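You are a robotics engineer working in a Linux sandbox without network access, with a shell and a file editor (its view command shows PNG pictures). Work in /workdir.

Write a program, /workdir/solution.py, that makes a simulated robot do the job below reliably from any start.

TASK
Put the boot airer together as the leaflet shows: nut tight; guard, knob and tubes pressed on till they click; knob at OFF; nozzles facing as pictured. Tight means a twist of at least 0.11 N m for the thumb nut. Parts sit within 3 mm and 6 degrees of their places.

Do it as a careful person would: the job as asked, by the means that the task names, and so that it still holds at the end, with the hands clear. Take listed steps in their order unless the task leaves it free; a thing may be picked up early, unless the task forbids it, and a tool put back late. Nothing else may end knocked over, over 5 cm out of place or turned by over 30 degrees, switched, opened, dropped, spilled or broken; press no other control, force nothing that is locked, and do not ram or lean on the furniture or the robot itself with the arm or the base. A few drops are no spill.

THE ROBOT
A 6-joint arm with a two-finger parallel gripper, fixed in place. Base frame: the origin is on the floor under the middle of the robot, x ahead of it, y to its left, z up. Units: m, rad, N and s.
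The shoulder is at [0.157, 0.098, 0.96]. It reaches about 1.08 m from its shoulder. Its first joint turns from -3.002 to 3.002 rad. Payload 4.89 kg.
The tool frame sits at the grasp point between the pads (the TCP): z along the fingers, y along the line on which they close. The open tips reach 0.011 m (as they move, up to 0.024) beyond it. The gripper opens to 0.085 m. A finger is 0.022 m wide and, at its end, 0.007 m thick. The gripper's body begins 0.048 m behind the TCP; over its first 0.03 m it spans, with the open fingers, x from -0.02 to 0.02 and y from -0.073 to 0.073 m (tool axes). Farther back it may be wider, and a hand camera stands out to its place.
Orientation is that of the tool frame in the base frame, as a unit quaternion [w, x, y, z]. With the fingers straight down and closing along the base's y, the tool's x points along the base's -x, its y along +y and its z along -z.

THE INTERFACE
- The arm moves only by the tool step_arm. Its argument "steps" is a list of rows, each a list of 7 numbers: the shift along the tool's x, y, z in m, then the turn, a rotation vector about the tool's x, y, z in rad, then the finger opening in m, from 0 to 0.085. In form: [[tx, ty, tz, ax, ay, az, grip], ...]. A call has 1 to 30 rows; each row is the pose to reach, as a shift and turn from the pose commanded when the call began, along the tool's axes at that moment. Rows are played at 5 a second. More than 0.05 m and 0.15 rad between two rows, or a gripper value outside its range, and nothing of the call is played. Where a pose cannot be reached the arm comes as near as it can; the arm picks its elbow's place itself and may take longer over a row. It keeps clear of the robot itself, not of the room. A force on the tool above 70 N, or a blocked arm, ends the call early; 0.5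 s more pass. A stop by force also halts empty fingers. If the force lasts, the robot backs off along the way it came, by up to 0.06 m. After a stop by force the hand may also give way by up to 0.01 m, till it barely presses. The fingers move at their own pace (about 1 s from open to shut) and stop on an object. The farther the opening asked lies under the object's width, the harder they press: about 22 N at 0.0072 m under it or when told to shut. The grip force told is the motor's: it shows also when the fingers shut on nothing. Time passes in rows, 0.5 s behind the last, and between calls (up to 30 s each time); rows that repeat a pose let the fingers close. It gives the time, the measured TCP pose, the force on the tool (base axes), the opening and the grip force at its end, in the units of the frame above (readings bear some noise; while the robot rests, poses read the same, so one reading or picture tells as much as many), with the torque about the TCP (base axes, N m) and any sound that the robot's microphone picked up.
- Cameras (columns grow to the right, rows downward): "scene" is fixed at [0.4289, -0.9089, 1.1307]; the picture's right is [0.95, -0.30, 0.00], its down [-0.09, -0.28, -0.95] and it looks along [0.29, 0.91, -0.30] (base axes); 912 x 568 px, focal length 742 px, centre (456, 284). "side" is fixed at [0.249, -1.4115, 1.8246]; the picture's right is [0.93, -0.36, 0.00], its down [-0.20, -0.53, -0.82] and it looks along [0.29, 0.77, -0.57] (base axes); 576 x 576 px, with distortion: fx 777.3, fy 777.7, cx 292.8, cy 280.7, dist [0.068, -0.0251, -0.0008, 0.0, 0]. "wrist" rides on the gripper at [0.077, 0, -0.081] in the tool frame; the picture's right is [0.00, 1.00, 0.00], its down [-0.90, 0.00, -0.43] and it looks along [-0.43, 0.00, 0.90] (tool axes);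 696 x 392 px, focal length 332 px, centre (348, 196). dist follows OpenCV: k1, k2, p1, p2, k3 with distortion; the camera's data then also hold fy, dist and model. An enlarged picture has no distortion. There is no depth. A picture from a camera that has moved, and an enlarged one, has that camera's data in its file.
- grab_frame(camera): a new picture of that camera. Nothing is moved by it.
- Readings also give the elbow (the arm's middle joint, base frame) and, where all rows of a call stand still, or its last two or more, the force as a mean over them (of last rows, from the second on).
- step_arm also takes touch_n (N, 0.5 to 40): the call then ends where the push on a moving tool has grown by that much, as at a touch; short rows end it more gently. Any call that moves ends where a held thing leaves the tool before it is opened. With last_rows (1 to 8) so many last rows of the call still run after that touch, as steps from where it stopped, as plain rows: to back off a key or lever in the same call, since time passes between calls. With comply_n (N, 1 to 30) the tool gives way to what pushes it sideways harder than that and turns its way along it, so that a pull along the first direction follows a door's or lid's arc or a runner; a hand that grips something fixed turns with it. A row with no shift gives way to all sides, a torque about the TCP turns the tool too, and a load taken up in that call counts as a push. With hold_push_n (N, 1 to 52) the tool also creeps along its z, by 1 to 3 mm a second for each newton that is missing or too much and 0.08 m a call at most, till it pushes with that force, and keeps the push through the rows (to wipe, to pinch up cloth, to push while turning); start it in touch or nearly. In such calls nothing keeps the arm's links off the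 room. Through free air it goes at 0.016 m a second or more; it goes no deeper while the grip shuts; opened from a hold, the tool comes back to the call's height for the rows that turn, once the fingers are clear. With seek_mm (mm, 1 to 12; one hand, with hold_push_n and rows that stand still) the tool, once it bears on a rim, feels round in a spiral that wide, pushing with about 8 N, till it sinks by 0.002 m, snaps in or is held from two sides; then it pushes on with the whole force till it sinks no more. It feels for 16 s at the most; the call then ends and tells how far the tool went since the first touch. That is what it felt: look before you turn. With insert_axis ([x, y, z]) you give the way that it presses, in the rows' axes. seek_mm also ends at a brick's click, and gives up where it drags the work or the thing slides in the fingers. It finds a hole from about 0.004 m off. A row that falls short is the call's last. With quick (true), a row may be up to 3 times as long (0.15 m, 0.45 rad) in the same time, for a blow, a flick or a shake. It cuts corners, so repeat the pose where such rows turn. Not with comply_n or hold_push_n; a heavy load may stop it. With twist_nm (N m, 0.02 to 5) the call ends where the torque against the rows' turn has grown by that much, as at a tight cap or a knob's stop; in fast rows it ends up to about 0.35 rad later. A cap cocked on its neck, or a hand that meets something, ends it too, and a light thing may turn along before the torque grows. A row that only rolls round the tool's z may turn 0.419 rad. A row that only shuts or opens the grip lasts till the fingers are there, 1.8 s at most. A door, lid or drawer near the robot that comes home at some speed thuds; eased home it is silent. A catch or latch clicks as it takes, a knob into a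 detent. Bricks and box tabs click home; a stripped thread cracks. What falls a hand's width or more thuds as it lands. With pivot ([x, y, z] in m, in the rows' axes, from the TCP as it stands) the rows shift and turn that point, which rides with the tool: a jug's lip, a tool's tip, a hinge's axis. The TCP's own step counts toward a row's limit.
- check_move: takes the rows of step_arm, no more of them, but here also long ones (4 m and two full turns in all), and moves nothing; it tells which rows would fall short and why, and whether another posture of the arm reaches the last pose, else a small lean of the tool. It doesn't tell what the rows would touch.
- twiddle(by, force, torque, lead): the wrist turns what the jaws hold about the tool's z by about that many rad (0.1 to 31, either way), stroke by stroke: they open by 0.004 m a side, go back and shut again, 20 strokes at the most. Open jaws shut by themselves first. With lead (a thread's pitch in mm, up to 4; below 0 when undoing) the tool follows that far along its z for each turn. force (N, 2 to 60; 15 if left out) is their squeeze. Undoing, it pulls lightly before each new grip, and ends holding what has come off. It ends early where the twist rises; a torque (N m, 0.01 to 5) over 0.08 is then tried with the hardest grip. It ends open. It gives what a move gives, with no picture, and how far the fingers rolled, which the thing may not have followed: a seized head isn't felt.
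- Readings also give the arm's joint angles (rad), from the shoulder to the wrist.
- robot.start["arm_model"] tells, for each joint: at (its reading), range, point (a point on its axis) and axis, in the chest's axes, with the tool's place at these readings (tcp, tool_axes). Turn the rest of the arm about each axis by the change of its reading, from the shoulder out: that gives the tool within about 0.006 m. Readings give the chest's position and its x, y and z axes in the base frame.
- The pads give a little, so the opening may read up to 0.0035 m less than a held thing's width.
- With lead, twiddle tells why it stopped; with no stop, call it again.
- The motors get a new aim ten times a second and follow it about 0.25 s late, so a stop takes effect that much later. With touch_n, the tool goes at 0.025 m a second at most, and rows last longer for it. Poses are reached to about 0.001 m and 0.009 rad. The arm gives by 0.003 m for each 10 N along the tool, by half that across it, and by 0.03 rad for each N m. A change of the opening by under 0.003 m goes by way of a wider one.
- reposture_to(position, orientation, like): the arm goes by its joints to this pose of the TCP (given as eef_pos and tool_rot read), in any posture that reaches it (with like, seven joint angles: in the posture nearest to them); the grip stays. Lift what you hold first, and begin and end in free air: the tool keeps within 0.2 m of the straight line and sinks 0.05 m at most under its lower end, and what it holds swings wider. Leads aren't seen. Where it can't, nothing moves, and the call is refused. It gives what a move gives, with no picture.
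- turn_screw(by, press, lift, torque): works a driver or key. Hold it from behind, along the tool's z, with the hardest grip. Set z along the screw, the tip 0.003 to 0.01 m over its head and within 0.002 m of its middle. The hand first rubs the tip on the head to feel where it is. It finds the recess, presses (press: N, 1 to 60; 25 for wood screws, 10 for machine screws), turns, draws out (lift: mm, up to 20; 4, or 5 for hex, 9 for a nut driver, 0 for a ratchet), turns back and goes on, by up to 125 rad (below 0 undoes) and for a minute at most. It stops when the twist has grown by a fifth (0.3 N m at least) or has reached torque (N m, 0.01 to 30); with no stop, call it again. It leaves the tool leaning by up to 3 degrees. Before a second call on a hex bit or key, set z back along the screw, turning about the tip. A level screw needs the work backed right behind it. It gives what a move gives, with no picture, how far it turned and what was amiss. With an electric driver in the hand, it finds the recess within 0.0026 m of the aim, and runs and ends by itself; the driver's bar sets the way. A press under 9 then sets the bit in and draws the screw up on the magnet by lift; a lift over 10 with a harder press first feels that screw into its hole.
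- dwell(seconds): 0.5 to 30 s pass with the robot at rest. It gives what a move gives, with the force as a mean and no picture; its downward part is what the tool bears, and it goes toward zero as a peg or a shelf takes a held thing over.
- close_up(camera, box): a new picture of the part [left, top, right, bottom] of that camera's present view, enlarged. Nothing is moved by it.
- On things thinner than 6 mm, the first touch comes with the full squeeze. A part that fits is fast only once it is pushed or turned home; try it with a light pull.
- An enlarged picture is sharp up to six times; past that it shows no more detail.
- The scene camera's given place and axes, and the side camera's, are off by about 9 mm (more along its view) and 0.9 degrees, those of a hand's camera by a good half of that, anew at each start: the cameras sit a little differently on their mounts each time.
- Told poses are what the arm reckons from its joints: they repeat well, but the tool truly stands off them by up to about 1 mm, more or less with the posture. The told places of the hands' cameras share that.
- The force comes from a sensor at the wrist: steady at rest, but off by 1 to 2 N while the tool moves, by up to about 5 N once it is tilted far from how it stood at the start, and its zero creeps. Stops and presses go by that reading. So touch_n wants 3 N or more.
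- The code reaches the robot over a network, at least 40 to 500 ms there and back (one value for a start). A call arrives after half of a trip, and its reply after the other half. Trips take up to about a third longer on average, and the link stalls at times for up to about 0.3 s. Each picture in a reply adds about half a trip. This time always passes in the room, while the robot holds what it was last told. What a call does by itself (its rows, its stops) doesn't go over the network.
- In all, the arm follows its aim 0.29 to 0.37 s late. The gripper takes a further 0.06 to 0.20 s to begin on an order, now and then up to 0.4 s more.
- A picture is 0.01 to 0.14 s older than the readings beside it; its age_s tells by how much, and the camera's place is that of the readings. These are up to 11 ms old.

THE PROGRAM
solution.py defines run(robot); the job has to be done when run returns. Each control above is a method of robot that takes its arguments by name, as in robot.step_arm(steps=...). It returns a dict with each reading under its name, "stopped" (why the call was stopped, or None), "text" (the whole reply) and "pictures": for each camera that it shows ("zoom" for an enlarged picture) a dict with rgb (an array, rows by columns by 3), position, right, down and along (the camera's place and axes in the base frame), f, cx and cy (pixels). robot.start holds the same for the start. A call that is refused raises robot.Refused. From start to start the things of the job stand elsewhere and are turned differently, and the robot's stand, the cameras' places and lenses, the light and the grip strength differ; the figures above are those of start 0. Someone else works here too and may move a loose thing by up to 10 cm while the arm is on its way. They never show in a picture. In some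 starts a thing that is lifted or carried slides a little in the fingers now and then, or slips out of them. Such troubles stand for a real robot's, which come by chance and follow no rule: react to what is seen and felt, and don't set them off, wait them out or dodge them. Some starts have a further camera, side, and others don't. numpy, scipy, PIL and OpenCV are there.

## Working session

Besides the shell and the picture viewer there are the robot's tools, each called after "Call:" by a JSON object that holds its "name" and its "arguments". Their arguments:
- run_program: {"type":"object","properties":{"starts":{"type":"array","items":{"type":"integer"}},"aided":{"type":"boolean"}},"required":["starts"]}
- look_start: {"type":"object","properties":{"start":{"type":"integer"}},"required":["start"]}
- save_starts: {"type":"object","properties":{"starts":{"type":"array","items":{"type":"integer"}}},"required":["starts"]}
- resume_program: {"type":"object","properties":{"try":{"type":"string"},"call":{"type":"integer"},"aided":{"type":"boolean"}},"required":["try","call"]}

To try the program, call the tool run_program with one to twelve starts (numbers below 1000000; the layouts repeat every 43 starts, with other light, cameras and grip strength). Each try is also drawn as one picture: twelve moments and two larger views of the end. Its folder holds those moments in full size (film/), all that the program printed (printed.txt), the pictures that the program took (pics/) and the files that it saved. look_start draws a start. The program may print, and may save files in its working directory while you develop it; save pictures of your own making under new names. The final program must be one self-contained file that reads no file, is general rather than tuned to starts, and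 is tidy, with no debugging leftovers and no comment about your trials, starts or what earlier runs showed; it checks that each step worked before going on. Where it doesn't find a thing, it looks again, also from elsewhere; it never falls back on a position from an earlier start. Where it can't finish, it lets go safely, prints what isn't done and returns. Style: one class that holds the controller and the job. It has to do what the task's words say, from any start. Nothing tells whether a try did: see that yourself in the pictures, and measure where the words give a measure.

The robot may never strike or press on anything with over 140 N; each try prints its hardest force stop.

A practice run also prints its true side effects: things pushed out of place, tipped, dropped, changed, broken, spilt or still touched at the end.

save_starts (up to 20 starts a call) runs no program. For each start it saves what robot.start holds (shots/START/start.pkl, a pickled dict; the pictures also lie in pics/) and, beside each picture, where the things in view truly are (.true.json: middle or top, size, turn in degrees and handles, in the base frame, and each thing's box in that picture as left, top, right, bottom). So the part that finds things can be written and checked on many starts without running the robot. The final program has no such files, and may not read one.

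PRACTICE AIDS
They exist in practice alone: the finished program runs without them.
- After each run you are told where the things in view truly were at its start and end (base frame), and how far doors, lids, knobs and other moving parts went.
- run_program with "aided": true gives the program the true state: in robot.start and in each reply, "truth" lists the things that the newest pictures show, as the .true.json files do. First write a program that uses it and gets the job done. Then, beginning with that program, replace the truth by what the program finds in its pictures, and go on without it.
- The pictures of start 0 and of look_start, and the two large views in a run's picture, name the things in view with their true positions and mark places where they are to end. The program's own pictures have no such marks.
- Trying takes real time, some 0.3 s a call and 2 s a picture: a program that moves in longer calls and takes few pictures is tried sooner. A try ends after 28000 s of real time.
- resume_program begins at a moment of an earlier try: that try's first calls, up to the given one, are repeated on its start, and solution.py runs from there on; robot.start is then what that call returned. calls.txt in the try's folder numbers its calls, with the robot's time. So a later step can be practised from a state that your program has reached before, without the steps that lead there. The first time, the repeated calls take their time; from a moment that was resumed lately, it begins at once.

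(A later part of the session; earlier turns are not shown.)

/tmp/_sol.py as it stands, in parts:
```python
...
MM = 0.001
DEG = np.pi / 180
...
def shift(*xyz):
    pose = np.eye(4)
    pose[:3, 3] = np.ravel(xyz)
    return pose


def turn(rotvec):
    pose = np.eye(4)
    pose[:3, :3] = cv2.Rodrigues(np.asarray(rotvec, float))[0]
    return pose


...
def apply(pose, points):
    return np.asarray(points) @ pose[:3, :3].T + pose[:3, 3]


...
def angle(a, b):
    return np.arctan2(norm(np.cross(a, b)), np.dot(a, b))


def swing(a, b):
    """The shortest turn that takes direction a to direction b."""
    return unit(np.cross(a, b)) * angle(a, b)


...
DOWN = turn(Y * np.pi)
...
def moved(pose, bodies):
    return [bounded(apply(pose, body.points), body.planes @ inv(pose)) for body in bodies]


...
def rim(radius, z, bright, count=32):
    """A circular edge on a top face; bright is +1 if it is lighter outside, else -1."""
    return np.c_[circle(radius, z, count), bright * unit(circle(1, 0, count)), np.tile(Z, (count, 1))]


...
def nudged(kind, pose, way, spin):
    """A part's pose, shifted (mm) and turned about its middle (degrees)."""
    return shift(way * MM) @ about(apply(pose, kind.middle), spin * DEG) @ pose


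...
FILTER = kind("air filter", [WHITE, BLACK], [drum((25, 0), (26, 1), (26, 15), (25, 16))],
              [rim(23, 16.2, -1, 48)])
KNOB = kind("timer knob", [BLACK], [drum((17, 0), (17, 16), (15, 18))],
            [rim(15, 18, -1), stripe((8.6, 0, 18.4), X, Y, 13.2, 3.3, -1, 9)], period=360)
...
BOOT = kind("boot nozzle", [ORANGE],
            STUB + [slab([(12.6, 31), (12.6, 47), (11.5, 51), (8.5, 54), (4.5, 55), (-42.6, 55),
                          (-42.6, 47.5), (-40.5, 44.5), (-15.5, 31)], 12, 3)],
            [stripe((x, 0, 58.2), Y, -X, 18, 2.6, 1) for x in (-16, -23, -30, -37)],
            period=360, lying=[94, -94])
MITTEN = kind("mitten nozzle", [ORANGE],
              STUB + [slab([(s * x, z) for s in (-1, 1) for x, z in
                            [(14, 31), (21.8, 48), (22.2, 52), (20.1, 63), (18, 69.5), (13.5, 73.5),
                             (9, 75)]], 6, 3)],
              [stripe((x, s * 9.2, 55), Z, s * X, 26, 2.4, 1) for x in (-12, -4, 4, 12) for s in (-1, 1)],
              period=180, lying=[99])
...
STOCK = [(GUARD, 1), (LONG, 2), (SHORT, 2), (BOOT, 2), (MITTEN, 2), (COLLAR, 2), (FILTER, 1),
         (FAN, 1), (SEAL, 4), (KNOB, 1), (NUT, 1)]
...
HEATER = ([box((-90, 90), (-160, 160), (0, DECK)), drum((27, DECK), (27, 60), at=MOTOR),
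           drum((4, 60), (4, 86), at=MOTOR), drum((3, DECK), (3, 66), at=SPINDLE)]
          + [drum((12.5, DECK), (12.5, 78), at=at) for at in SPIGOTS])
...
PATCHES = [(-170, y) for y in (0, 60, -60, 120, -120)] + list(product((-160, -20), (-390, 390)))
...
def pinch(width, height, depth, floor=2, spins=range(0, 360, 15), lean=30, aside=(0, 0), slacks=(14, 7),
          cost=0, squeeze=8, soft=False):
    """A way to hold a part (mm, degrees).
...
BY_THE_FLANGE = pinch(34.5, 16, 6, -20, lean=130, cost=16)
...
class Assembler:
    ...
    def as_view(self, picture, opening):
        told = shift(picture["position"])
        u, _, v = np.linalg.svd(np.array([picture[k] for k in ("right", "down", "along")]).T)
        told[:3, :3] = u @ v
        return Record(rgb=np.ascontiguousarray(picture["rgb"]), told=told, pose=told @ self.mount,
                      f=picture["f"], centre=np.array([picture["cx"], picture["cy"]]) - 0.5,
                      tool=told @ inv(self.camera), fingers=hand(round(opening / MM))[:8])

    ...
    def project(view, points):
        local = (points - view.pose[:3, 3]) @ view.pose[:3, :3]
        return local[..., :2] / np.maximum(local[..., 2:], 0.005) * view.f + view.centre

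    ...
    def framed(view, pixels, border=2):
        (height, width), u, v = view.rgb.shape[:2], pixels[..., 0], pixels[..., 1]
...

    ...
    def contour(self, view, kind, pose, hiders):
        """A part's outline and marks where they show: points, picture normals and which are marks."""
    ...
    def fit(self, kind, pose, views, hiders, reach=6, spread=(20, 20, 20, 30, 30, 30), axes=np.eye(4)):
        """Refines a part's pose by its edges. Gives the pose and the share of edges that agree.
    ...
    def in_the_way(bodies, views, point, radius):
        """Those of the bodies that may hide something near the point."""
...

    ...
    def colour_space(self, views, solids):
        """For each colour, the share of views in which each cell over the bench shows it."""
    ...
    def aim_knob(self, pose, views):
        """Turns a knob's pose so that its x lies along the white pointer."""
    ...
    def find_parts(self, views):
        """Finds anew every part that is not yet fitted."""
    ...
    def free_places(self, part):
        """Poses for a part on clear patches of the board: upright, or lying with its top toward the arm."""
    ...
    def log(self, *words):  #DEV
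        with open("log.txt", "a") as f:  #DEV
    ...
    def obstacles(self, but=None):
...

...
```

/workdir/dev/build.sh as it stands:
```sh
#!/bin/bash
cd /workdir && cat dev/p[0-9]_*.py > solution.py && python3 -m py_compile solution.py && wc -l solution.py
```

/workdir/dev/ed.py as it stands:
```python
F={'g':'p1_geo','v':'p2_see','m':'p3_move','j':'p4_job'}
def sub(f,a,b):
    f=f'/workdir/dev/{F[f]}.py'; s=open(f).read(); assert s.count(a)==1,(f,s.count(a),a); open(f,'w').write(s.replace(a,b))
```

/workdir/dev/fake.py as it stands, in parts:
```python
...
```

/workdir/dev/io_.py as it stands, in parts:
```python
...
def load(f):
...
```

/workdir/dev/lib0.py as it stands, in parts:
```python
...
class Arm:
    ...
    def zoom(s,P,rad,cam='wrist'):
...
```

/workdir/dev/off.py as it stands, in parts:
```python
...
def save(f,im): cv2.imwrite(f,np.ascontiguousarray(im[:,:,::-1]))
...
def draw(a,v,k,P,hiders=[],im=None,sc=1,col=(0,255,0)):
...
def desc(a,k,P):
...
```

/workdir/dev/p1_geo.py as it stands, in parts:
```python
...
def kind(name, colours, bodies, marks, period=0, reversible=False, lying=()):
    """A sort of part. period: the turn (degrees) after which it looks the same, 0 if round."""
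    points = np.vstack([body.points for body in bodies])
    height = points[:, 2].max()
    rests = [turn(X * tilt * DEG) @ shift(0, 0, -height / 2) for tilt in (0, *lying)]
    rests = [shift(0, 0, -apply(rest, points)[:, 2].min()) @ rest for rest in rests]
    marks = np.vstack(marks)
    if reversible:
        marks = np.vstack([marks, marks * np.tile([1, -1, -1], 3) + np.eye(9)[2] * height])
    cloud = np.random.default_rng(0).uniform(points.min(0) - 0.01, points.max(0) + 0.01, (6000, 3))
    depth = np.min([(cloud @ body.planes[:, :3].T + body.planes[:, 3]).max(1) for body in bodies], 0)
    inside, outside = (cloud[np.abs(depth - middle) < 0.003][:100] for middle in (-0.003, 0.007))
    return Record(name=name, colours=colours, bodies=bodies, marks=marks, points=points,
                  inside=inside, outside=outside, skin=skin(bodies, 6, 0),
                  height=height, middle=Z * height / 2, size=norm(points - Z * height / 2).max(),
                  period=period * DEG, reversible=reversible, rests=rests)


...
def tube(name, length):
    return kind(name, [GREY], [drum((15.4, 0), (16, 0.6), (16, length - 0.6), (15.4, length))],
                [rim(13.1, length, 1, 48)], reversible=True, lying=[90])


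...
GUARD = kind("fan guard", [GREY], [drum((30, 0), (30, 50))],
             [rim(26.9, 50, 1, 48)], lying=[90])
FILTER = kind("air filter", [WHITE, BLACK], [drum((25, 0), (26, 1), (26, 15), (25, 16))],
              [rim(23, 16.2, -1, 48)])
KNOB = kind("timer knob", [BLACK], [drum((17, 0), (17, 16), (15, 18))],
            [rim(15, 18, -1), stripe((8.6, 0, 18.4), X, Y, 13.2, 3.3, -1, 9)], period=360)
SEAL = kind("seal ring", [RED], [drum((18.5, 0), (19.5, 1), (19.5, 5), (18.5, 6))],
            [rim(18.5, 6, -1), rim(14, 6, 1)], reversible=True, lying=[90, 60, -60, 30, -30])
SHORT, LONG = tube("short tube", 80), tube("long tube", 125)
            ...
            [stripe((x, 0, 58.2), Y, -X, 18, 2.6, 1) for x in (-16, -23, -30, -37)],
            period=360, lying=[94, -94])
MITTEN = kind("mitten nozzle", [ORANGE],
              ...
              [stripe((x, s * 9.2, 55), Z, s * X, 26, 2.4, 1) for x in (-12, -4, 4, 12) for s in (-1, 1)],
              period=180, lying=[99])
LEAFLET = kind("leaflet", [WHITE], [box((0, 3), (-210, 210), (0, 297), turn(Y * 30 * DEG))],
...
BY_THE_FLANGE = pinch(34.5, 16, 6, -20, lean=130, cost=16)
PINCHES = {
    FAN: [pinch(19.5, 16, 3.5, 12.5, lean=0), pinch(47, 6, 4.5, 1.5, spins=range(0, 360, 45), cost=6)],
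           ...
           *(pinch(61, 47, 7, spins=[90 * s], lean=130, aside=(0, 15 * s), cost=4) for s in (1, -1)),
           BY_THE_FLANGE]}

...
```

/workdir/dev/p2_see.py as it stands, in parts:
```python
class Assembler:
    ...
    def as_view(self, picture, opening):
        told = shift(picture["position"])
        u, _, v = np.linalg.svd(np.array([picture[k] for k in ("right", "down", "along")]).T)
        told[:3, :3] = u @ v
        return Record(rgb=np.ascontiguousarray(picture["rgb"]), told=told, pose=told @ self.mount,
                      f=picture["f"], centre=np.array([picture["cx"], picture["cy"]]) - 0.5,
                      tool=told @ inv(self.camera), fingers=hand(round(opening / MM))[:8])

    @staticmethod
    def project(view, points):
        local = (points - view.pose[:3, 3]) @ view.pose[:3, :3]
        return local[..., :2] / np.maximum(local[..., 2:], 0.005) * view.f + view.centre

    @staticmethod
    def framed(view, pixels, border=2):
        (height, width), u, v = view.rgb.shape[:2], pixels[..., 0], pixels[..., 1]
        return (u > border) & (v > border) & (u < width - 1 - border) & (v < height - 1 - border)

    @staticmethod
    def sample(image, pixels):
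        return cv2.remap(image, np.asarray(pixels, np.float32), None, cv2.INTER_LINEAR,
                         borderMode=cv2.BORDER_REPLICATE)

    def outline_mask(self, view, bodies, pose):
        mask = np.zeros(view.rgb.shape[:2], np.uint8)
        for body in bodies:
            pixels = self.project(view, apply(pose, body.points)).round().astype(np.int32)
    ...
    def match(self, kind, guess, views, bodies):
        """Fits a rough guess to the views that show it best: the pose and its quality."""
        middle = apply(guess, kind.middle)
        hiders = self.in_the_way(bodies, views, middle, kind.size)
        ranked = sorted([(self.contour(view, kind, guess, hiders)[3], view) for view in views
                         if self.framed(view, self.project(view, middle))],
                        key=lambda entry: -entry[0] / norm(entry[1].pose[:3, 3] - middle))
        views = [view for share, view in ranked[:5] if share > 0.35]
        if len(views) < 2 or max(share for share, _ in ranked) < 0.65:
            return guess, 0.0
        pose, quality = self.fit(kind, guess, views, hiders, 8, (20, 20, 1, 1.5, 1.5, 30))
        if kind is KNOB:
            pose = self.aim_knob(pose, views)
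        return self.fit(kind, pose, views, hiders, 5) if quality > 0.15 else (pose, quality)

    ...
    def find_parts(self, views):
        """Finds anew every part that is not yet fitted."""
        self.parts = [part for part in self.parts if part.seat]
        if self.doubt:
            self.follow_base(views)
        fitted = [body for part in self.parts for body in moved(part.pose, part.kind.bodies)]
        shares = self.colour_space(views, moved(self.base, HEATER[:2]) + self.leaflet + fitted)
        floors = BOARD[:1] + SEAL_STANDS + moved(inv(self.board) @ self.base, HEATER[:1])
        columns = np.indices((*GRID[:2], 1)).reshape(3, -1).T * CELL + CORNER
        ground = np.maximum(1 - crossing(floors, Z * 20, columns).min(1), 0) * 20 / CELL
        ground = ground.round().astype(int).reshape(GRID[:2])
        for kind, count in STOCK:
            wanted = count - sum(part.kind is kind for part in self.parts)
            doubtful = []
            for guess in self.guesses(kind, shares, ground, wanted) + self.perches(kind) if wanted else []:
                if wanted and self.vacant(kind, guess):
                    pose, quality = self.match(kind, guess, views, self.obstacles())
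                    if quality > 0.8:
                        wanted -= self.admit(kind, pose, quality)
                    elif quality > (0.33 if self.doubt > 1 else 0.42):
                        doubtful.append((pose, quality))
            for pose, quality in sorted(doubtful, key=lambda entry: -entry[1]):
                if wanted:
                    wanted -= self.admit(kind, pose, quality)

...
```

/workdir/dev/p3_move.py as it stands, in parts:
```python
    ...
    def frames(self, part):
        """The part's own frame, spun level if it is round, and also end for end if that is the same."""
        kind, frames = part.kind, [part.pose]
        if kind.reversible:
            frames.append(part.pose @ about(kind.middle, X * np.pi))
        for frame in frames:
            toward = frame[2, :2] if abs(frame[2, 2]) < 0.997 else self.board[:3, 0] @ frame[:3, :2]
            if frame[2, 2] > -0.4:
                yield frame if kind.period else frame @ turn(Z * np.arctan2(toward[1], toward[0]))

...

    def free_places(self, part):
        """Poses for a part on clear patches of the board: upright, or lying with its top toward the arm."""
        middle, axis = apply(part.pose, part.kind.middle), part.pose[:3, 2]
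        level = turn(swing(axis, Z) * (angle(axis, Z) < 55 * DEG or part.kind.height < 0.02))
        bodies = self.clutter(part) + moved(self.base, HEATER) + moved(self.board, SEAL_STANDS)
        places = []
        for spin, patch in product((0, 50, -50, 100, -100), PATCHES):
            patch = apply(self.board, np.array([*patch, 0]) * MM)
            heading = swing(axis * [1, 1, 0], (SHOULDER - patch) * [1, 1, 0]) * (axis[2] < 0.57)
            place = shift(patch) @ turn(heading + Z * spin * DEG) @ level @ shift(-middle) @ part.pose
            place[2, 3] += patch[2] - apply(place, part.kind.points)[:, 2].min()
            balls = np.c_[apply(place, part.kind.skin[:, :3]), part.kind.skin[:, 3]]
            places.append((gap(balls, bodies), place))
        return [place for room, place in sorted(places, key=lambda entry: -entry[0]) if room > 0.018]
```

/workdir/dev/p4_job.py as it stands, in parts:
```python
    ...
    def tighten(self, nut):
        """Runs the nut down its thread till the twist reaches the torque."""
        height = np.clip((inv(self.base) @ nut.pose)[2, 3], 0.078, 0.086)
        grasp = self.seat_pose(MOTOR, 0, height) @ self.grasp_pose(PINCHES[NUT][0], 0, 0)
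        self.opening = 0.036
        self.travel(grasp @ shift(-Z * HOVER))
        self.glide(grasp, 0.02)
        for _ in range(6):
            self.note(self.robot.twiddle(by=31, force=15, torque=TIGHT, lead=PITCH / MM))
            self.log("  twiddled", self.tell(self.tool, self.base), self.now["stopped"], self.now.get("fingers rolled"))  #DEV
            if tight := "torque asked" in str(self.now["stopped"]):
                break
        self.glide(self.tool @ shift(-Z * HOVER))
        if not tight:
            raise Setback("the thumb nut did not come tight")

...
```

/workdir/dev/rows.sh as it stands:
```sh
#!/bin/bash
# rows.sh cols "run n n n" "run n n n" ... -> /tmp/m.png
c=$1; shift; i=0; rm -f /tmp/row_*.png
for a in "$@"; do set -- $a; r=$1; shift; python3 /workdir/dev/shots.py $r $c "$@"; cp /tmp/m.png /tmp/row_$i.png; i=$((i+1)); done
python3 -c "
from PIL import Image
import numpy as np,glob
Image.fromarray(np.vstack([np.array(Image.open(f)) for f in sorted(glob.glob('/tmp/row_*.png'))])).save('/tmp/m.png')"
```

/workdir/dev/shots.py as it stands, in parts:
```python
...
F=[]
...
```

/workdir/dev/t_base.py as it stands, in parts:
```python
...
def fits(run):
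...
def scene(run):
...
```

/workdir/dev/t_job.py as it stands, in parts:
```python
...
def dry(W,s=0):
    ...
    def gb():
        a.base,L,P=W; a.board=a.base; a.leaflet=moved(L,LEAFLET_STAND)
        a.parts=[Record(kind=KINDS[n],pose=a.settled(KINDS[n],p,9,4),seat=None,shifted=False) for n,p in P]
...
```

View /tmp/m.png

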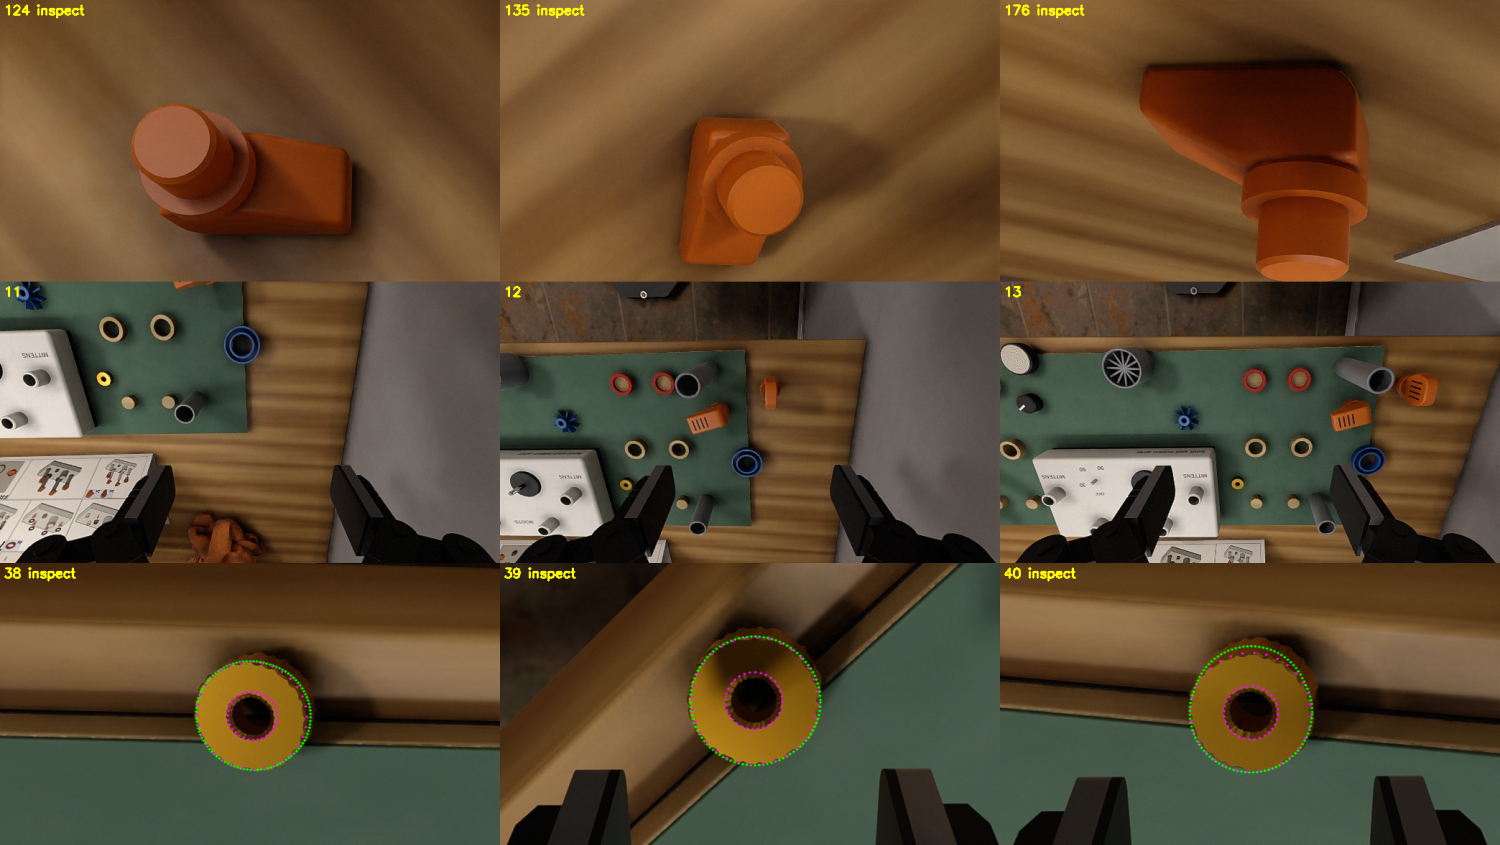

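```bash
cd /workdir; export OMP_NUM_THREADS=1
cat > /tmp/b.py <<'E'
__name__='x'
exec(open('/workdir/dev/t_base.py').read())
for run,i,kind in (('027_start22',0,MITTEN),('027_start64',1,BOOT),('027_start64',2,BOOT)):
    a,ends,views,parts=scene(run); a.doubt=0
    a.parts=parts(ends[i]); V=views(ends[i])
    m=a.match
    def match(k,g,vs,bodies):
        p,q=m(k,g,vs,bodies)
        if k is kind:
            middle=apply(g,k.middle); hid=a.in_the_way(bodies,vs,middle,k.size)
            sh=[round(a.contour(v,k,g,hid)[3],2) for v in vs if a.framed(v,a.project(v,middle))]
            if angle(g[:3,2],Z)<.3: print('  ',desc(a,k,g),'->',desc(a,k,p),round(q,2),np.array(sh))
        return p,q
    a.match=match; print(run,i); a.find_parts(V)
E
python3 /tmp/b.py
```

```text
027_start22 0
   [-142. -468.   29.] tilt 0.0 yaw -0.0 -> [-142.3 -467.9   31.4] tilt 5.4 yaw 4.6 0.36 [0.46 0.99 1.  ]
   [-202.  488.   29.] tilt 0.0 yaw 156.0 -> [-198.6  490.8   28.7] tilt 0.4 yaw 157.8 0.44 [1.   0.93]
   [ 222. -296.   29.] tilt 0.0 yaw 120.0 -> [ 230.4 -297.8   26.4] tilt 2.1 yaw 108.6 0.32 [0.4  1.   0.79]
   [-138. -472.   29.] tilt 0.0 yaw 48.0 -> [-140.1 -474.8   29.6] tilt 0.3 yaw 52.4 0.93 [0.54 0.51 1.   1.  ]
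   [ 222. -300.   29.] tilt 0.0 yaw 84.0 -> [ 226.9 -298.9   24.8] tilt 10.9 yaw 79.4 0.28 [0.4  1.   0.82]
   [-210.  492.   29.] tilt 0.0 yaw 96.0 -> [-208.1  497.9   32. ] tilt 4.4 yaw 98.8 0.19 [1.   0.98]
   [326. 396.  29.] tilt 0.0 yaw 24.0 -> [336.1 395.2  25. ] tilt 15.3 yaw 7.9 0.21 [0.15 0.95 1.  ]
   [302. 332.  29.] tilt 0.0 yaw 144.0 -> [300.7 331.9  28.7] tilt 0.2 yaw 158.6 0.12 [0.08 1.   1.  ]
   [-20. 128. 161.] tilt 0.0 yaw 90.0 -> [-17.8 126.6 160.4] tilt 0.1 yaw 88.6 0.06 [1.   1.   0.38 0.63 0.27]
   [ -20. -128.  161.] tilt 0.0 yaw 90.0 -> [ -18.8 -129.1  161.1] tilt 0.8 yaw 86.6 0.04 [1.   1.   0.24 0.61 0.41]
   [-20. 128. 176.] tilt 0.0 yaw 90.0 -> [-16.5 126.7 176.2] tilt 0.2 yaw 91.2 0.03 [1.   1.   0.25 0.48 0.19]
   [ -20. -128.  176.] tilt 0.0 yaw 90.0 -> [ -18.1 -127.6  176. ] tilt 0.0 yaw 91.7 0.02 [1.   1.   0.16 0.46 0.27]
027_start64 1
   [-54. 308.  27.] tilt 0.0 yaw 12.0 -> [-52.9 309.9  28.3] tilt 1.2 yaw 15.9 0.97 [1.   1.   1.   0.93 1.   1.  ]
   [-158. -392.   27.] tilt 0.0 yaw -36.0 -> [-161.6 -392.4   29.3] tilt 1.9 yaw -31.9 0.42 [0.37 1.   1.  ]
   [-106. -388.   27.] tilt 0.0 yaw 108.0 -> [-104.6 -390.3   29.6] tilt 2.5 yaw 104.6 0.34 [1.   1.   0.44 0.97 1.  ]
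   [-262.   12.   19.] tilt 0.0 yaw -108.0 -> [-260.6   11.6   18.5] tilt 0.9 yaw -103.7 0.22 [1.   1.   0.96]
   [-102. -396.   27.] tilt 0.0 yaw -72.0 -> [-104.3 -391.7   29.4] tilt 5.2 yaw -69.3 0.32 [1.   0.91 0.77 1.   1.  ]
   [-258.   24.   27.] tilt 0.0 yaw 60.0 -> [-259.5   19.8   27.9] tilt 6.0 yaw 62.6 0.22 [1. 1. 1.]
   [-162. -392.   27.] tilt 0.0 yaw 24.0 -> [-161.2 -393.4   28. ] tilt 2.5 yaw 12.3 0.41 [0.28 1.   1.  ]
   [302. 332.  19.] tilt 0.0 yaw 144.0 -> [302.9 333.4  18.7] tilt 0.5 yaw 145.6 0.13 [0.17 1.   1.  ]
   [ 50.  62. 196.] tilt 0.0 yaw 0.0 -> [ 49.6  57.1 195.8] tilt 0.2 yaw -3.5 0.09 [0.98 0.88]
   [ 50. -62. 196.] tilt 0.0 yaw 0.0 -> [ 48.9 -61.2 195.8] tilt 0.3 yaw 2.9 0.07 [0.88 0.94]
   [ 50.  62. 211.] tilt 0.0 yaw 0.0 -> [ 48.9  59.6 210.8] tilt 1.0 yaw -3.6 0.1 [0.88 0.98]
   [ 50. -62. 211.] tilt 0.0 yaw 0.0 -> [ 47.2 -60.1 211.6] tilt 1.1 yaw 2.4 0.1 [1. 1.]
027_start64 2
   [-158. -392.   27.] tilt 0.0 yaw -36.0 -> [-161.3 -392.2   27.3] tilt 3.2 yaw -30.5 0.35 [1. 1.]
   [-194. -388.   27.] tilt 0.0 yaw 168.0 -> [-194.5 -388.6   28.7] tilt 3.8 yaw 173.2 0.43 [1. 1.]
   [-158. -388.   27.] tilt 0.0 yaw 24.0 -> [-161.6 -392.9   27.9] tilt 1.7 yaw -0.1 0.58 [1. 1.]
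   [302. 380.  19.] tilt 0.0 yaw 168.0 -> [305.  381.   18.7] tilt 1.1 yaw 169.8 0.15 [0.44 0.77 1.  ]
   [302. 332.  19.] tilt 0.0 yaw 144.0 -> [302.  330.5  18.8] tilt 0.8 yaw 152.4 0.13 [0.15 1.   1.  ]
   [326. 408.  19.] tilt 0.0 yaw 96.0 -> [323.2 408.3  19.1] tilt 0.2 yaw 106.4 0.13 [0.39 0.66 1.  ]
   [326. 304.  19.] tilt 0.0 yaw -132.0 -> [325.4 304.2  19.2] tilt 0.4 yaw -134.6 0.11 [0.   0.   0.86 1.  ]
   [ 50.  62. 196.] tilt 0.0 yaw 0.0 -> [ 50.   60.5 195.8] tilt 1.3 yaw -0.9 0.07 [0.9  0.89]
   [ 50.  62. 211.] tilt 0.0 yaw 0.0 -> [ 49.3  61.9 210.8] tilt 0.3 yaw -0.7 0.06 [0.87 0.98]
```

```bash
cd /workdir; export OMP_NUM_THREADS=1; cat > /tmp/b.py <<'E'
__name__='x'
exec(open('/workdir/dev/t_base.py').read())
for run in sorted(glob.glob('/workdir/runs/02[0127]_*')):
    r=os.path.basename(run); F=fits(r); out={}
    for f in F:
        if f['kind'] in ('thumb nut','timer knob') and f['tag'] in('inspect','hold'):
            t=angle(f['pose'][:3,2],Z)/DEG; t0=angle(f['before'][:3,2],Z)/DEG
            out.setdefault(f['kind'],[]).append((f['tag'][0],f['views'][-1],t0,t,f['quality']))
    for k,v in out.items():
        if max(x[3] for x in v)>8: print(r[1:].replace('_start',':'),k[-4:],f'{v[0][2]:.0f}',' '.join(f'{a}{n}:{t:.0f}({q:.2f})' for a,n,t0,t,q in v[:7]))
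E
python3 /tmp/b.py
```

```text
20:1 knob 22 i30:27(0.88) i31:28(0.92) h32:1(0.95)
21:43  nut 16 i21:34(0.81) i22:35(0.75) h23:1(0.80)
21:44 knob 21 i30:27(0.86) i31:26(0.90) h32:1(0.94)
21:56  nut 24 i21:28(0.80) i22:30(0.81) i23:29(0.79) h24:1(0.82)
22:24  nut 23 i22:31(0.77) i23:36(0.78) h24:6(0.73) h25:0(0.74)
22:24 knob 24 i31:25(0.81) i32:25(0.80) h33:9(0.78) h34:0(0.85)
22:27 knob 24 i80:30(0.77) i81:30(0.77) h82:0(0.72)
22:29 knob 23 i29:30(0.73) i30:30(0.69) h31:3(0.83)
27:24  nut 22 i21:33(0.90) i38:32(0.90) i39:35(0.77) i40:41(0.80) h41:10(0.79) h42:1(0.85)
27:24 knob 22 i25:36(0.83) i26:36(0.75) h27:15(0.83) i48:1(0.82) i49:0(0.82) h50:1(0.86)
27:27 knob 23 i29:30(0.77) i30:30(0.77) h31:0(0.73)
27:29 knob 22 i29:30(0.73) i30:30(0.69) h31:1(0.85)
27:86  nut 27 i21:45(0.93) i22:42(0.91) i23:40(0.80) h24:6(0.66)
```

```bash
cd /workdir; export OMP_NUM_THREADS=1; bash dev/rows.sh 4 "027_start86 -21 -23 24 -24" "027_start24 -40 41 26 27"; python3 -c "
import cv2,numpy as np
im=cv2.imread('/tmp/m.png'); im=(255*(im/255.)**.6).astype(np.uint8); cv2.imwrite('/tmp/m.png',cv2.resize(im,None,fx=1,fy=1))"
```

```text
(no output)
```

View /tmp/m.png

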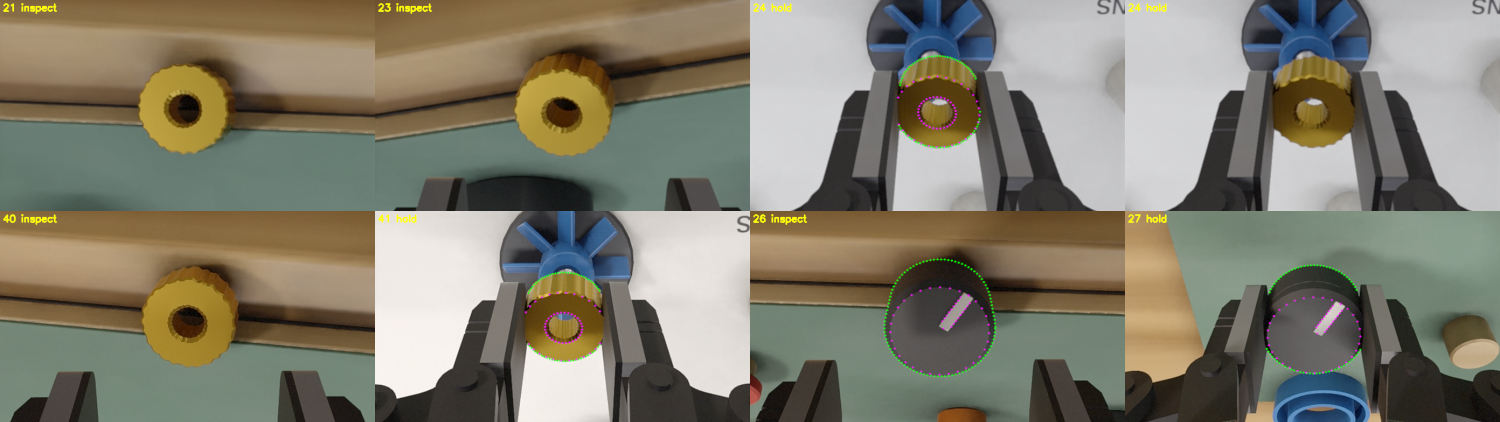

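```bash
cd /workdir; export OMP_NUM_THREADS=1; mkdir -p dev/v6; cp dev/p[1-4]_*.py dev/v6/; cat > /tmp/e.py <<'E'
exec(open('/workdir/dev/ed.py').read())
sub('g','''    """A sort of part. period: the turn (degrees) after which it looks the same, 0 if round."""
''','''    """A sort of part.

    period: the turn (degrees) after which it looks the same, 0 if it is round.
    lying: the tilts (degrees) at which it can rest, other than upright.
    """
''')
sub('g',"turn(X * tilt * DEG) @ shift(0, 0, -height / 2) for tilt in (0, *lying)]","turn(tilt * DEG) @ shift(0, 0, -height / 2) for tilt in (0 * X, *lying)]")
sub('g',"[rim(13.1, length, 1, 48)], reversible=True, lying=[90])","[rim(13.1, length, 1, 48)], reversible=True, lying=[90 * X])")
sub('g',"reversible=True, lying=[90])\nGUARD","reversible=True, lying=[90 * X])\nGUARD")
sub('g',"48)], lying=[90])","48)], lying=[90 * X])")
sub('g',"reversible=True, lying=[90, 60, -60, 30, -30])","reversible=True,\n            lying=[tilt * X for tilt in (90, 60, -60, 30, -30)])")
sub('g',"lying=[94, -94])","lying=[94 * X, -94 * X, 180 * X, -52 * Y, 93 * Y])")
sub('g',"lying=[99])","lying=[99 * X, 75 * Y])")
sub('g','''           BY_THE_FLANGE]}''','''           BY_THE_FLANGE, BY_THE_STUB]}''')
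sub('g','''PINCHES = {''','''BY_THE_STUB = pinch(24.8, 6, 4, -20, spins=[90, 270], lean=150, cost=20)
PINCHES = {''')
sub('m',"if frame[2, 2] > -0.4:","if frame[2, 2] > -0.4 or not kind.reversible:")
sub('m','''    def free_places(self, part):
        """Poses for a part on clear patches of the board: upright, or lying with its top toward the arm."""
        middle, axis = apply(part.pose, part.kind.middle), part.pose[:3, 2]
        level = turn(swing(axis, Z) * (angle(axis, Z) < 55 * DEG or part.kind.height < 0.02))
''','''    @staticmethod
    def attitudes(part):
        """How a part is to be set down: on its side if it is upside down, upright if that is in reach."""
        axis = part.pose[:3, 2]
        if axis[2] < -0.4:
            return [rest for rest in part.kind.rests if abs(rest[2, 1]) > 0.9]
        return [turn(swing(axis, Z) * (axis[2] > 0.57 or part.kind.height < 0.02)) @ part.pose]

    def free_places(self, part):
        """Poses for a part on clear patches of the board: upright, or lying with its top toward the arm."""
''')
sub('m','''        for spin, patch in product((0, 50, -50, 100, -100), PATCHES):
            patch = apply(self.board, np.array([*patch, 0]) * MM)
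''','''        for spin, patch, pose in product((0, 50, -50, 100, -100), PATCHES, self.attitudes(part)):
            middle, axis = apply(pose, part.kind.middle), pose[:3, 2]
            patch = apply(self.board, np.array([*patch, 0]) * MM)
''')
sub('m',"@ level @ shift(-middle) @ part.pose","@ shift(-middle) @ pose")
sub('v','''        pose, quality = self.fit(kind, guess, views, hiders, 8, (20, 20, 1, 1.5, 1.5, 30))
        if kind is KNOB:
            pose = self.aim_knob(pose, views)
''','''
        def slide(start):
            return self.fit(kind, start, views, hiders, 8, (20, 20, 1, 1.5, 1.5, 30))

        pose, quality = slide(guess)
        if kind is KNOB:
            pose = self.aim_knob(pose, views)
        elif kind.period > 3 and 0.25 < quality < 0.7:
            turned = [slide(nudged(kind, pose, 0 * Z, Z * yaw)) for yaw in (-18, 18)]
            pose, quality = max([(pose, quality)] + turned, key=lambda entry: entry[1])
''')
E
python3 /tmp/e.py; bash dev/build.sh; cat > dev/t_surveys.py <<'E'
# re-runs find_parts on stored surveys: t_surveys.py first|all pattern...
__name__='x'
exec(open('/workdir/dev/t_base.py').read())
W=pickle.load(open('/workdir/dev/worlds2.pkl','rb')) if os.path.exists('/workdir/dev/worlds2.pkl') else {}
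for pat in sys.argv[2:]:
  for run in sorted(glob.glob(f'/workdir/runs/{pat}')):
    r=os.path.basename(run); a,_,views,parts=scene(r); a.doubt=0
    fs=sorted(glob.glob(f'{run}/pics/*zoom.png'),key=lambda f:int(f.split('/')[-1].split('_')[0]))
    ends=sorted({int(m) for m in re.findall(r'#(\d+) base',open(run+'/log.txt').read())})
    for e in ends[:1 if sys.argv[1]=='first' else 4]:
        a.parts=parts(e) if e!=ends[0] else []; V=views(e) if e!=ends[0] else [a.as_view(load(f),.085) for f in fs[:e]]
        t=time.time(); a.find_parts(V)
        if e==ends[0]: W[int(r.split('start')[1])%43]=(a.base,[b.points for b in a.leaflet],[(p.kind.name,p.pose) for p in a.parts])
        miss=[k.name for k,n in STOCK for _ in range(n-sum(p.kind is k for p in a.parts))]
        print(r,e,f'{time.time()-t:.0f}s','MISSING %s'%miss if miss else '',[f'{p.kind.name} q{p.quality:.2f} t{angle(p.pose[:3,2],Z)/DEG:.0f}' for p in a.parts if not p.seat and (p.quality<.6 or p.pose[2,2]<.8)],flush=True)
pickle.dump(W,open('/workdir/dev/worlds2.pkl','wb'))
E
python3 dev/t_surveys.py all '027_*'
```

```text
1676 solution.py
027_start22 16 22s  ['boot nozzle q0.91 t180']
027_start22 94 12s  ['boot nozzle q0.90 t180']
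027_start22 113 12s  ['boot nozzle q0.94 t180']
027_start22 123 13s  ['boot nozzle q0.93 t180']
027_start24 16 17s  []
027_start24 37 15s  []
027_start27 16 17s  ['long tube q0.89 t90']
027_start29 16 25s  ['boot nozzle q0.80 t95', 'air filter q0.45 t0']
027_start63 16 14s  []
027_start64 16 16s  []
027_start64 93 10s  []
027_start64 131 9s  []
027_start66 16 19s  ['mitten nozzle q0.90 t99']
027_start68 16 15s  []
027_start69 16 16s  []
027_start69 70 22s  []
027_start69 123 10s  []
027_start71 16 18s  []
027_start86 16 32s  ['long tube q0.79 t90', 'boot nozzle q0.71 t94', 'air filter q0.57 t0', 'thumb nut q0.58 t27']
027_start86 37 25s  ['long tube q0.72 t90', 'boot nozzle q0.76 t95', 'air filter q0.55 t0']
027_start86 120 9s  ['boot nozzle q0.85 t94']
027_start88 16 18s  ['mitten nozzle q0.90 t99']
```

```bash
cd /workdir; export OMP_NUM_THREADS=1; grep -h "#16 found" runs/02[0127]_*/log.txt | awk '{k=$4" "$5; q[k]=q[k]" "$6} END{for(k in q) print k":"q[k]}' | python3 -c "
import sys
for l in sys.stdin:
    k,v=l.split(':'); v=sorted(map(float,v.split())); print(k,len(v),v[:7],v[len(v)//2])"; cat > /tmp/b.py <<'E'
__name__='x'
exec(open('/workdir/dev/t_base.py').read())
rows=[]
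for run in ('027_start29','027_start86'):
    a,ends,views,parts=scene(run); V=views(16)
    f=[f for f in fits(run) if f['kind']=='air filter' and f['tag']=='inspect']; print(desc(a,FILTER,f[0]['before']),'|',desc(a,FILTER,f[-1]['pose']))
    P=f[-1]['pose']; ims=[]
    fs=sorted(glob.glob(f'/workdir/runs/{run}/pics/*zoom.png'),key=lambda f:int(f.split('/')[-1].split('_')[0]))
    for v in [a.as_view(load(f),.085) for f in fs[:16]]:
        c=a.project(v,apply(P,FILTER.middle))
        if a.framed(v,c):
            sc=3*332/v.f; im=draw(a,v,FILTER,P,sc=sc); ims.append(cv2.getRectSubPix(im,(210,210),tuple(c*sc)))
    rows.append(np.hstack((ims+[0*ims[0]]*7)[:7]))
save('/tmp/m.png',np.vstack(rows))
E
python3 /tmp/b.py
```

```text
boot nozzle 94 [0.71, 0.8, 0.81, 0.81, 0.83, 0.84, 0.84] 0.99
seal ring 192 [0.8, 0.81, 0.81, 0.81, 0.81, 0.81, 0.81] 0.86
timer knob 48 [0.62, 0.62, 0.63, 0.64, 0.64, 0.65, 0.67] 0.78
short tube 96 [0.73, 0.73, 0.75, 0.75, 0.75, 0.79, 0.81] 0.91
fan guard 48 [0.81, 0.82, 0.82, 0.83, 0.83, 0.83, 0.84] 0.88
fan wheel 48 [0.67, 0.68, 0.73, 0.73, 0.74, 0.74, 0.75] 0.83
thumb nut 48 [0.58, 0.6, 0.61, 0.63, 0.66, 0.68, 0.7] 0.84
long tube 96 [0.79, 0.8, 0.8, 0.81, 0.82, 0.82, 0.82] 0.89
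drip collar 96 [0.86, 0.87, 0.88, 0.88, 0.89, 0.9, 0.9] 0.96
mitten nozzle 95 [0.43, 0.8, 0.83, 0.84, 0.84, 0.9, 0.9] 0.98
air filter 48 [0.44, 0.45, 0.5, 0.52, 0.56, 0.57, 0.57] 0.68
[-163.8 -167.     8. ] tilt 0.0 yaw 0.0 | [-164.2 -167.     7.8] tilt 0.3 yaw 0.0
[-198.8  -25.9    8. ] tilt 0.0 yaw -0.0 | [-199.1  -26.2    7.2] tilt 0.8 yaw 0.0
```

View /tmp/m.png

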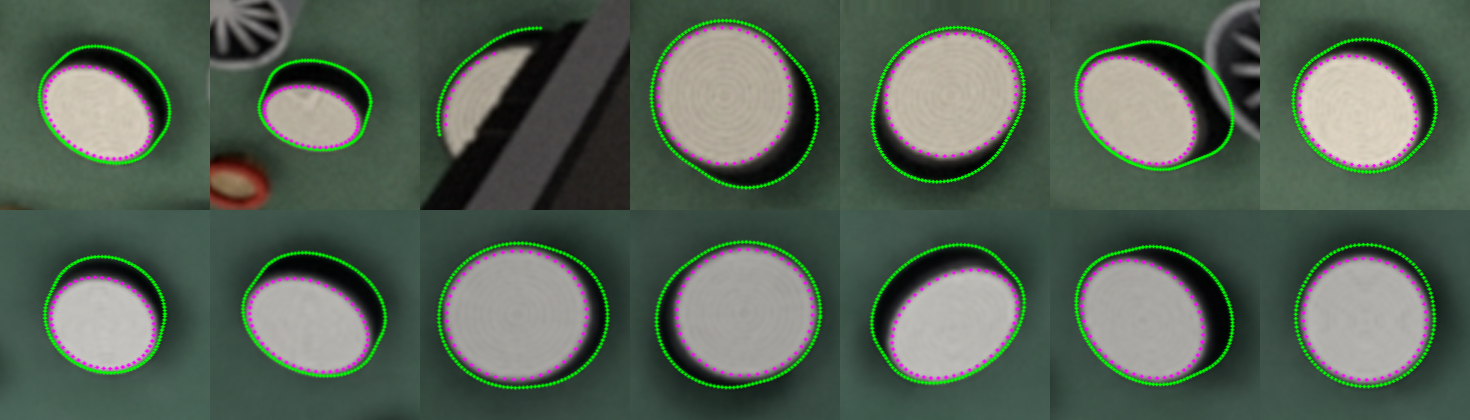

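```bash
cd /workdir; export OMP_NUM_THREADS=1; cat > /tmp/b.py <<'E'
__name__='x'
exec(open('/workdir/dev/t_base.py').read())
runs=[]
for run in sorted(glob.glob('/workdir/runs/02[0127]_*')):
    q=float(re.search(r'found air filter (\S+)',open(run+'/log.txt').read())[1]); runs.append((q,os.path.basename(run)))
for q,run in sorted(runs)[1:9]:
    a,ends,views,parts=scene(run)
    f=[f for f in fits(run) if f['kind']=='air filter' and f['tag']=='inspect']
    fs=sorted(glob.glob(f'/workdir/runs/{run}/pics/*zoom.png'),key=lambda f:int(f.split('/')[-1].split('_')[0]))
    V=[a.as_view(load(x),.085) for x in fs[:16]]; out=[]
    C=[a.as_view(load(fs[n-1]),f[-1]['width']) for n in f[-1]['views']]
    for r in (23,23.3,23.6):
        FILTER.marks=rim(r,16.2,-1,48)
        out.append((round(a.match(FILTER,f[0]['before'],V,a.obstacles())[1],2),round(a.fit(FILTER,f[-1]['pose'],C,[],2.5)[1],2)))
    shares=a.colour_space(V,moved(a.base,HEATER[:2])+a.leaflet)
    a.doubt=0; Q=[]; m=a.match
    def match(k,g,vs,b):
        p,q=m(k,g,vs,b)
        if k in (FILTER,KNOB): Q.append((k.name[-4:],round(float(q),2)))
        return p,q
    a.match=match; a.find_parts(V)
    print(run,q,np.array(out).tolist(),Q)
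E
python3 /tmp/b.py
```

```text
027_start29 0.45 [[0.45, 0.77], [0.47, 0.76], [0.48, 0.74]] [('lter', 0.48), ('lter', 0.06), ('lter', 0.11), ('lter', 0.11), ('knob', 0.63), ('knob', 0.62), ('knob', 0.02), ('knob', 0.02)]
020_start46 0.5 [[0.5, 0.76], [0.51, 0.76], [0.51, 0.72]] [('lter', 0.51), ('lter', 0.06), ('lter', 0.12), ('lter', 0.14), ('lter', 0.11), ('knob', 0.73), ('knob', 0.73), ('knob', 0.03), ('knob', 0.03)]
022_start20 0.52 [[0.51, 0.85], [0.54, 0.86], [0.55, 0.82]] [('lter', 0.55), ('lter', 0.06), ('lter', 0.13), ('lter', 0.11), ('lter', 0.09), ('knob', 0.72), ('knob', 0.73), ('knob', 0.04), ('knob', 0.02)]
021_start44 0.56 [[0.56, 0.84], [0.59, 0.84], [0.59, 0.81]] [('lter', 0.59), ('lter', 0.07), ('lter', 0.12), ('lter', 0.12), ('knob', 0.64), ('knob', 0.64), ('knob', 0.16), ('knob', 0.03), ('knob', 0.03)]
022_start26 0.57 [[0.57, 0.8], [0.6, 0.8], [0.61, 0.76]] [('lter', 0.61), ('lter', 0.09), ('lter', 0.11), ('lter', 0.1), ('knob', 0.69), ('knob', 0.69), ('knob', 0.02), ('knob', 0.03)]
027_start86 0.57 [[0.57, 0.84], [0.59, 0.83], [0.6, 0.82]] [('lter', 0.6), ('lter', 0.15), ('lter', 0.11), ('lter', 0.1), ('knob', 0.79), ('knob', 0.78), ('knob', 0.04), ('knob', 0.03)]
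020_start1 0.6 [[0.6, 0.81], [0.6, 0.81], [0.61, 0.78]] [('lter', 0.61), ('lter', 0.06), ('lter', 0.14), ('lter', 0.12), ('knob', 0.67), ('knob', 0.67), ('knob', 0.02), ('knob', 0.02)]
027_start69 0.6 [[0.61, 0.78], [0.63, 0.79], [0.63, 0.76]] [('lter', 0.63), ('lter', 0.1), ('lter', 0.1), ('lter', 0.1), ('knob', 0.79), ('knob', 0.79), ('knob', 0.02), ('knob', 0.02)]
```

```bash
cd /workdir; export OMP_NUM_THREADS=1; cat > /tmp/e.py <<'E'
exec(open('/workdir/dev/ed.py').read())
sub('g',"[rim(23, 16.2, -1, 48)]","[rim(23.2, 16.2, -1, 48)]")
sub('v',"quality > (0.33 if self.doubt > 1 else 0.42):","quality > max(0.42 - 0.05 * self.doubt, 0.27):")
E
python3 /tmp/e.py; sed -i 's/a.leaflet=moved(L,LEAFLET_STAND)$/a.leaflet=[solid(p) for p in L] if isinstance(L,list) else moved(L,LEAFLET_STAND)/' dev/t_job.py; cat dev/t_far.py; cat > /tmp/b.py <<'E'
__name__='x'
exec(open('/workdir/dev/t_job.py').read())
W=pickle.load(open('/workdir/dev/worlds2.pkl','rb')); os.chdir('/tmp')
for s in (22,24): print(s,*dry(W[s],0))
E
python3 /tmp/b.py
```

```text
"""dry runs of stored worlds (also mirrored) at far stands; only the far or tilted parts are really planned"""
__name__='x'
exec(open('/workdir/dev/t_job.py').read())
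W=pickle.load(open('/workdir/dev/worlds.pkl','rb'))
M=np.diag([1.,-1,1,1])
def far(s,mirror,xy,reach=.86):
    w=W[s]; a=Assembler(F(0)); out=[]
    def log(*x):
        if x[0]=='SETBACK' or (x[0]=='plan' and (x[2]>12 or x[4]=='aside')):
            t=' '.join(map(str,x[1:]))
            if t not in out: out.append(t)
    a.clings=lambda p:False; a.log=log; a.keep=lambda *x:None; a.refit=lambda part,start,*x:(start,1.0); a.find_parts=lambda v:None; a.tour=lambda s:[]
    sd=a.set_down
    def set_down(place):
        p=a.load; sd(place); p.pose=place
    a.set_down=set_down
    a.base=a.board=shift(*xy,.75); m=M if mirror else np.eye(4)
    a.leaflet=[solid(apply(a.base@m@inv(w['base']),p)) for p in w['leaflet']]
    a.parts=[Record(kind=KINDS[n],pose=a.settled(KINDS[n],a.base@m@inv(w['base'])@p@m,9,4),seat=None,shifted=False) for n,p in w['parts']]
    a.glide(shift(HOME)@DOWN); failed=[]
    for st in STEPS:
        P=[p for p in a.parts if p.kind is st.kind]
        try:
            for n in range(4):
                if not a.look_ahead(st): break
                out.append('^early@'+st.kind.name)
        except Setback as e: log('SETBACK','early',e); a.load=None; a.robot.held=False
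        if any(norm((p.pose[:3,3]-SHOULDER)[:2])>reach for p in P):
            for n in range(6):
                try: a.fit_next(st)
                except Setback as e:
                    log('SETBACK',e); os.environ.get('TB') and __import__('traceback').print_exc(); a.load=None; a.robot.held=False; break
                if not a.free_spots(st): break
            failed+=[f"{p.kind.name} r{norm((p.pose[:3,3]-SHOULDER)[:2]):.2f} {desc(a,p.kind,p.pose)}" for p in P if not p.seat]
        for p in P:
            if not p.seat: p.seat=a.free_spots(st)[0]; p.pose=a.seat_pose(p.seat,(st.yaws or [0])[0],st.seat)
    return a,failed,out
if len(sys.argv)>2:
    os.chdir('/tmp'); xy=float(sys.argv[1]),float(sys.argv[2])
    for s in (map(int,sys.argv[3:]) if sys.argv[3:] else sorted(W)):
        for mirror in (0,1):
            t=time.time(); a,failed,out=far(s,mirror,xy if xy[0] else W[s]['base'][:2,3])
            if failed or out: print(s,mirror,f'{time.time()-t:.0f}s','FAIL' if failed else 'ok',failed,out,flush=True)
22 17s sim 506 ['boot nozzle 30.2 (4, 255.0, 130, 48) aside', 'boot nozzle 30.2 (4, 255.0, 130, 48) aside', 'boot nozzle 11.9 (3, -90.0, 60, 75) ((50, -62), 0)', 'boot nozzle 11.9 (3, -90.0, 60, 75) ((50, -62), 0)'] The boot airer is assembled.
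24 14s sim 495 ['boot nozzle 6.8 (2, 90.0, 10, 75) ((50, -62), 0)', 'boot nozzle 6.8 (2, 90.0, 10, 75) ((50, -62), 0)'] The boot airer is assembled.
```

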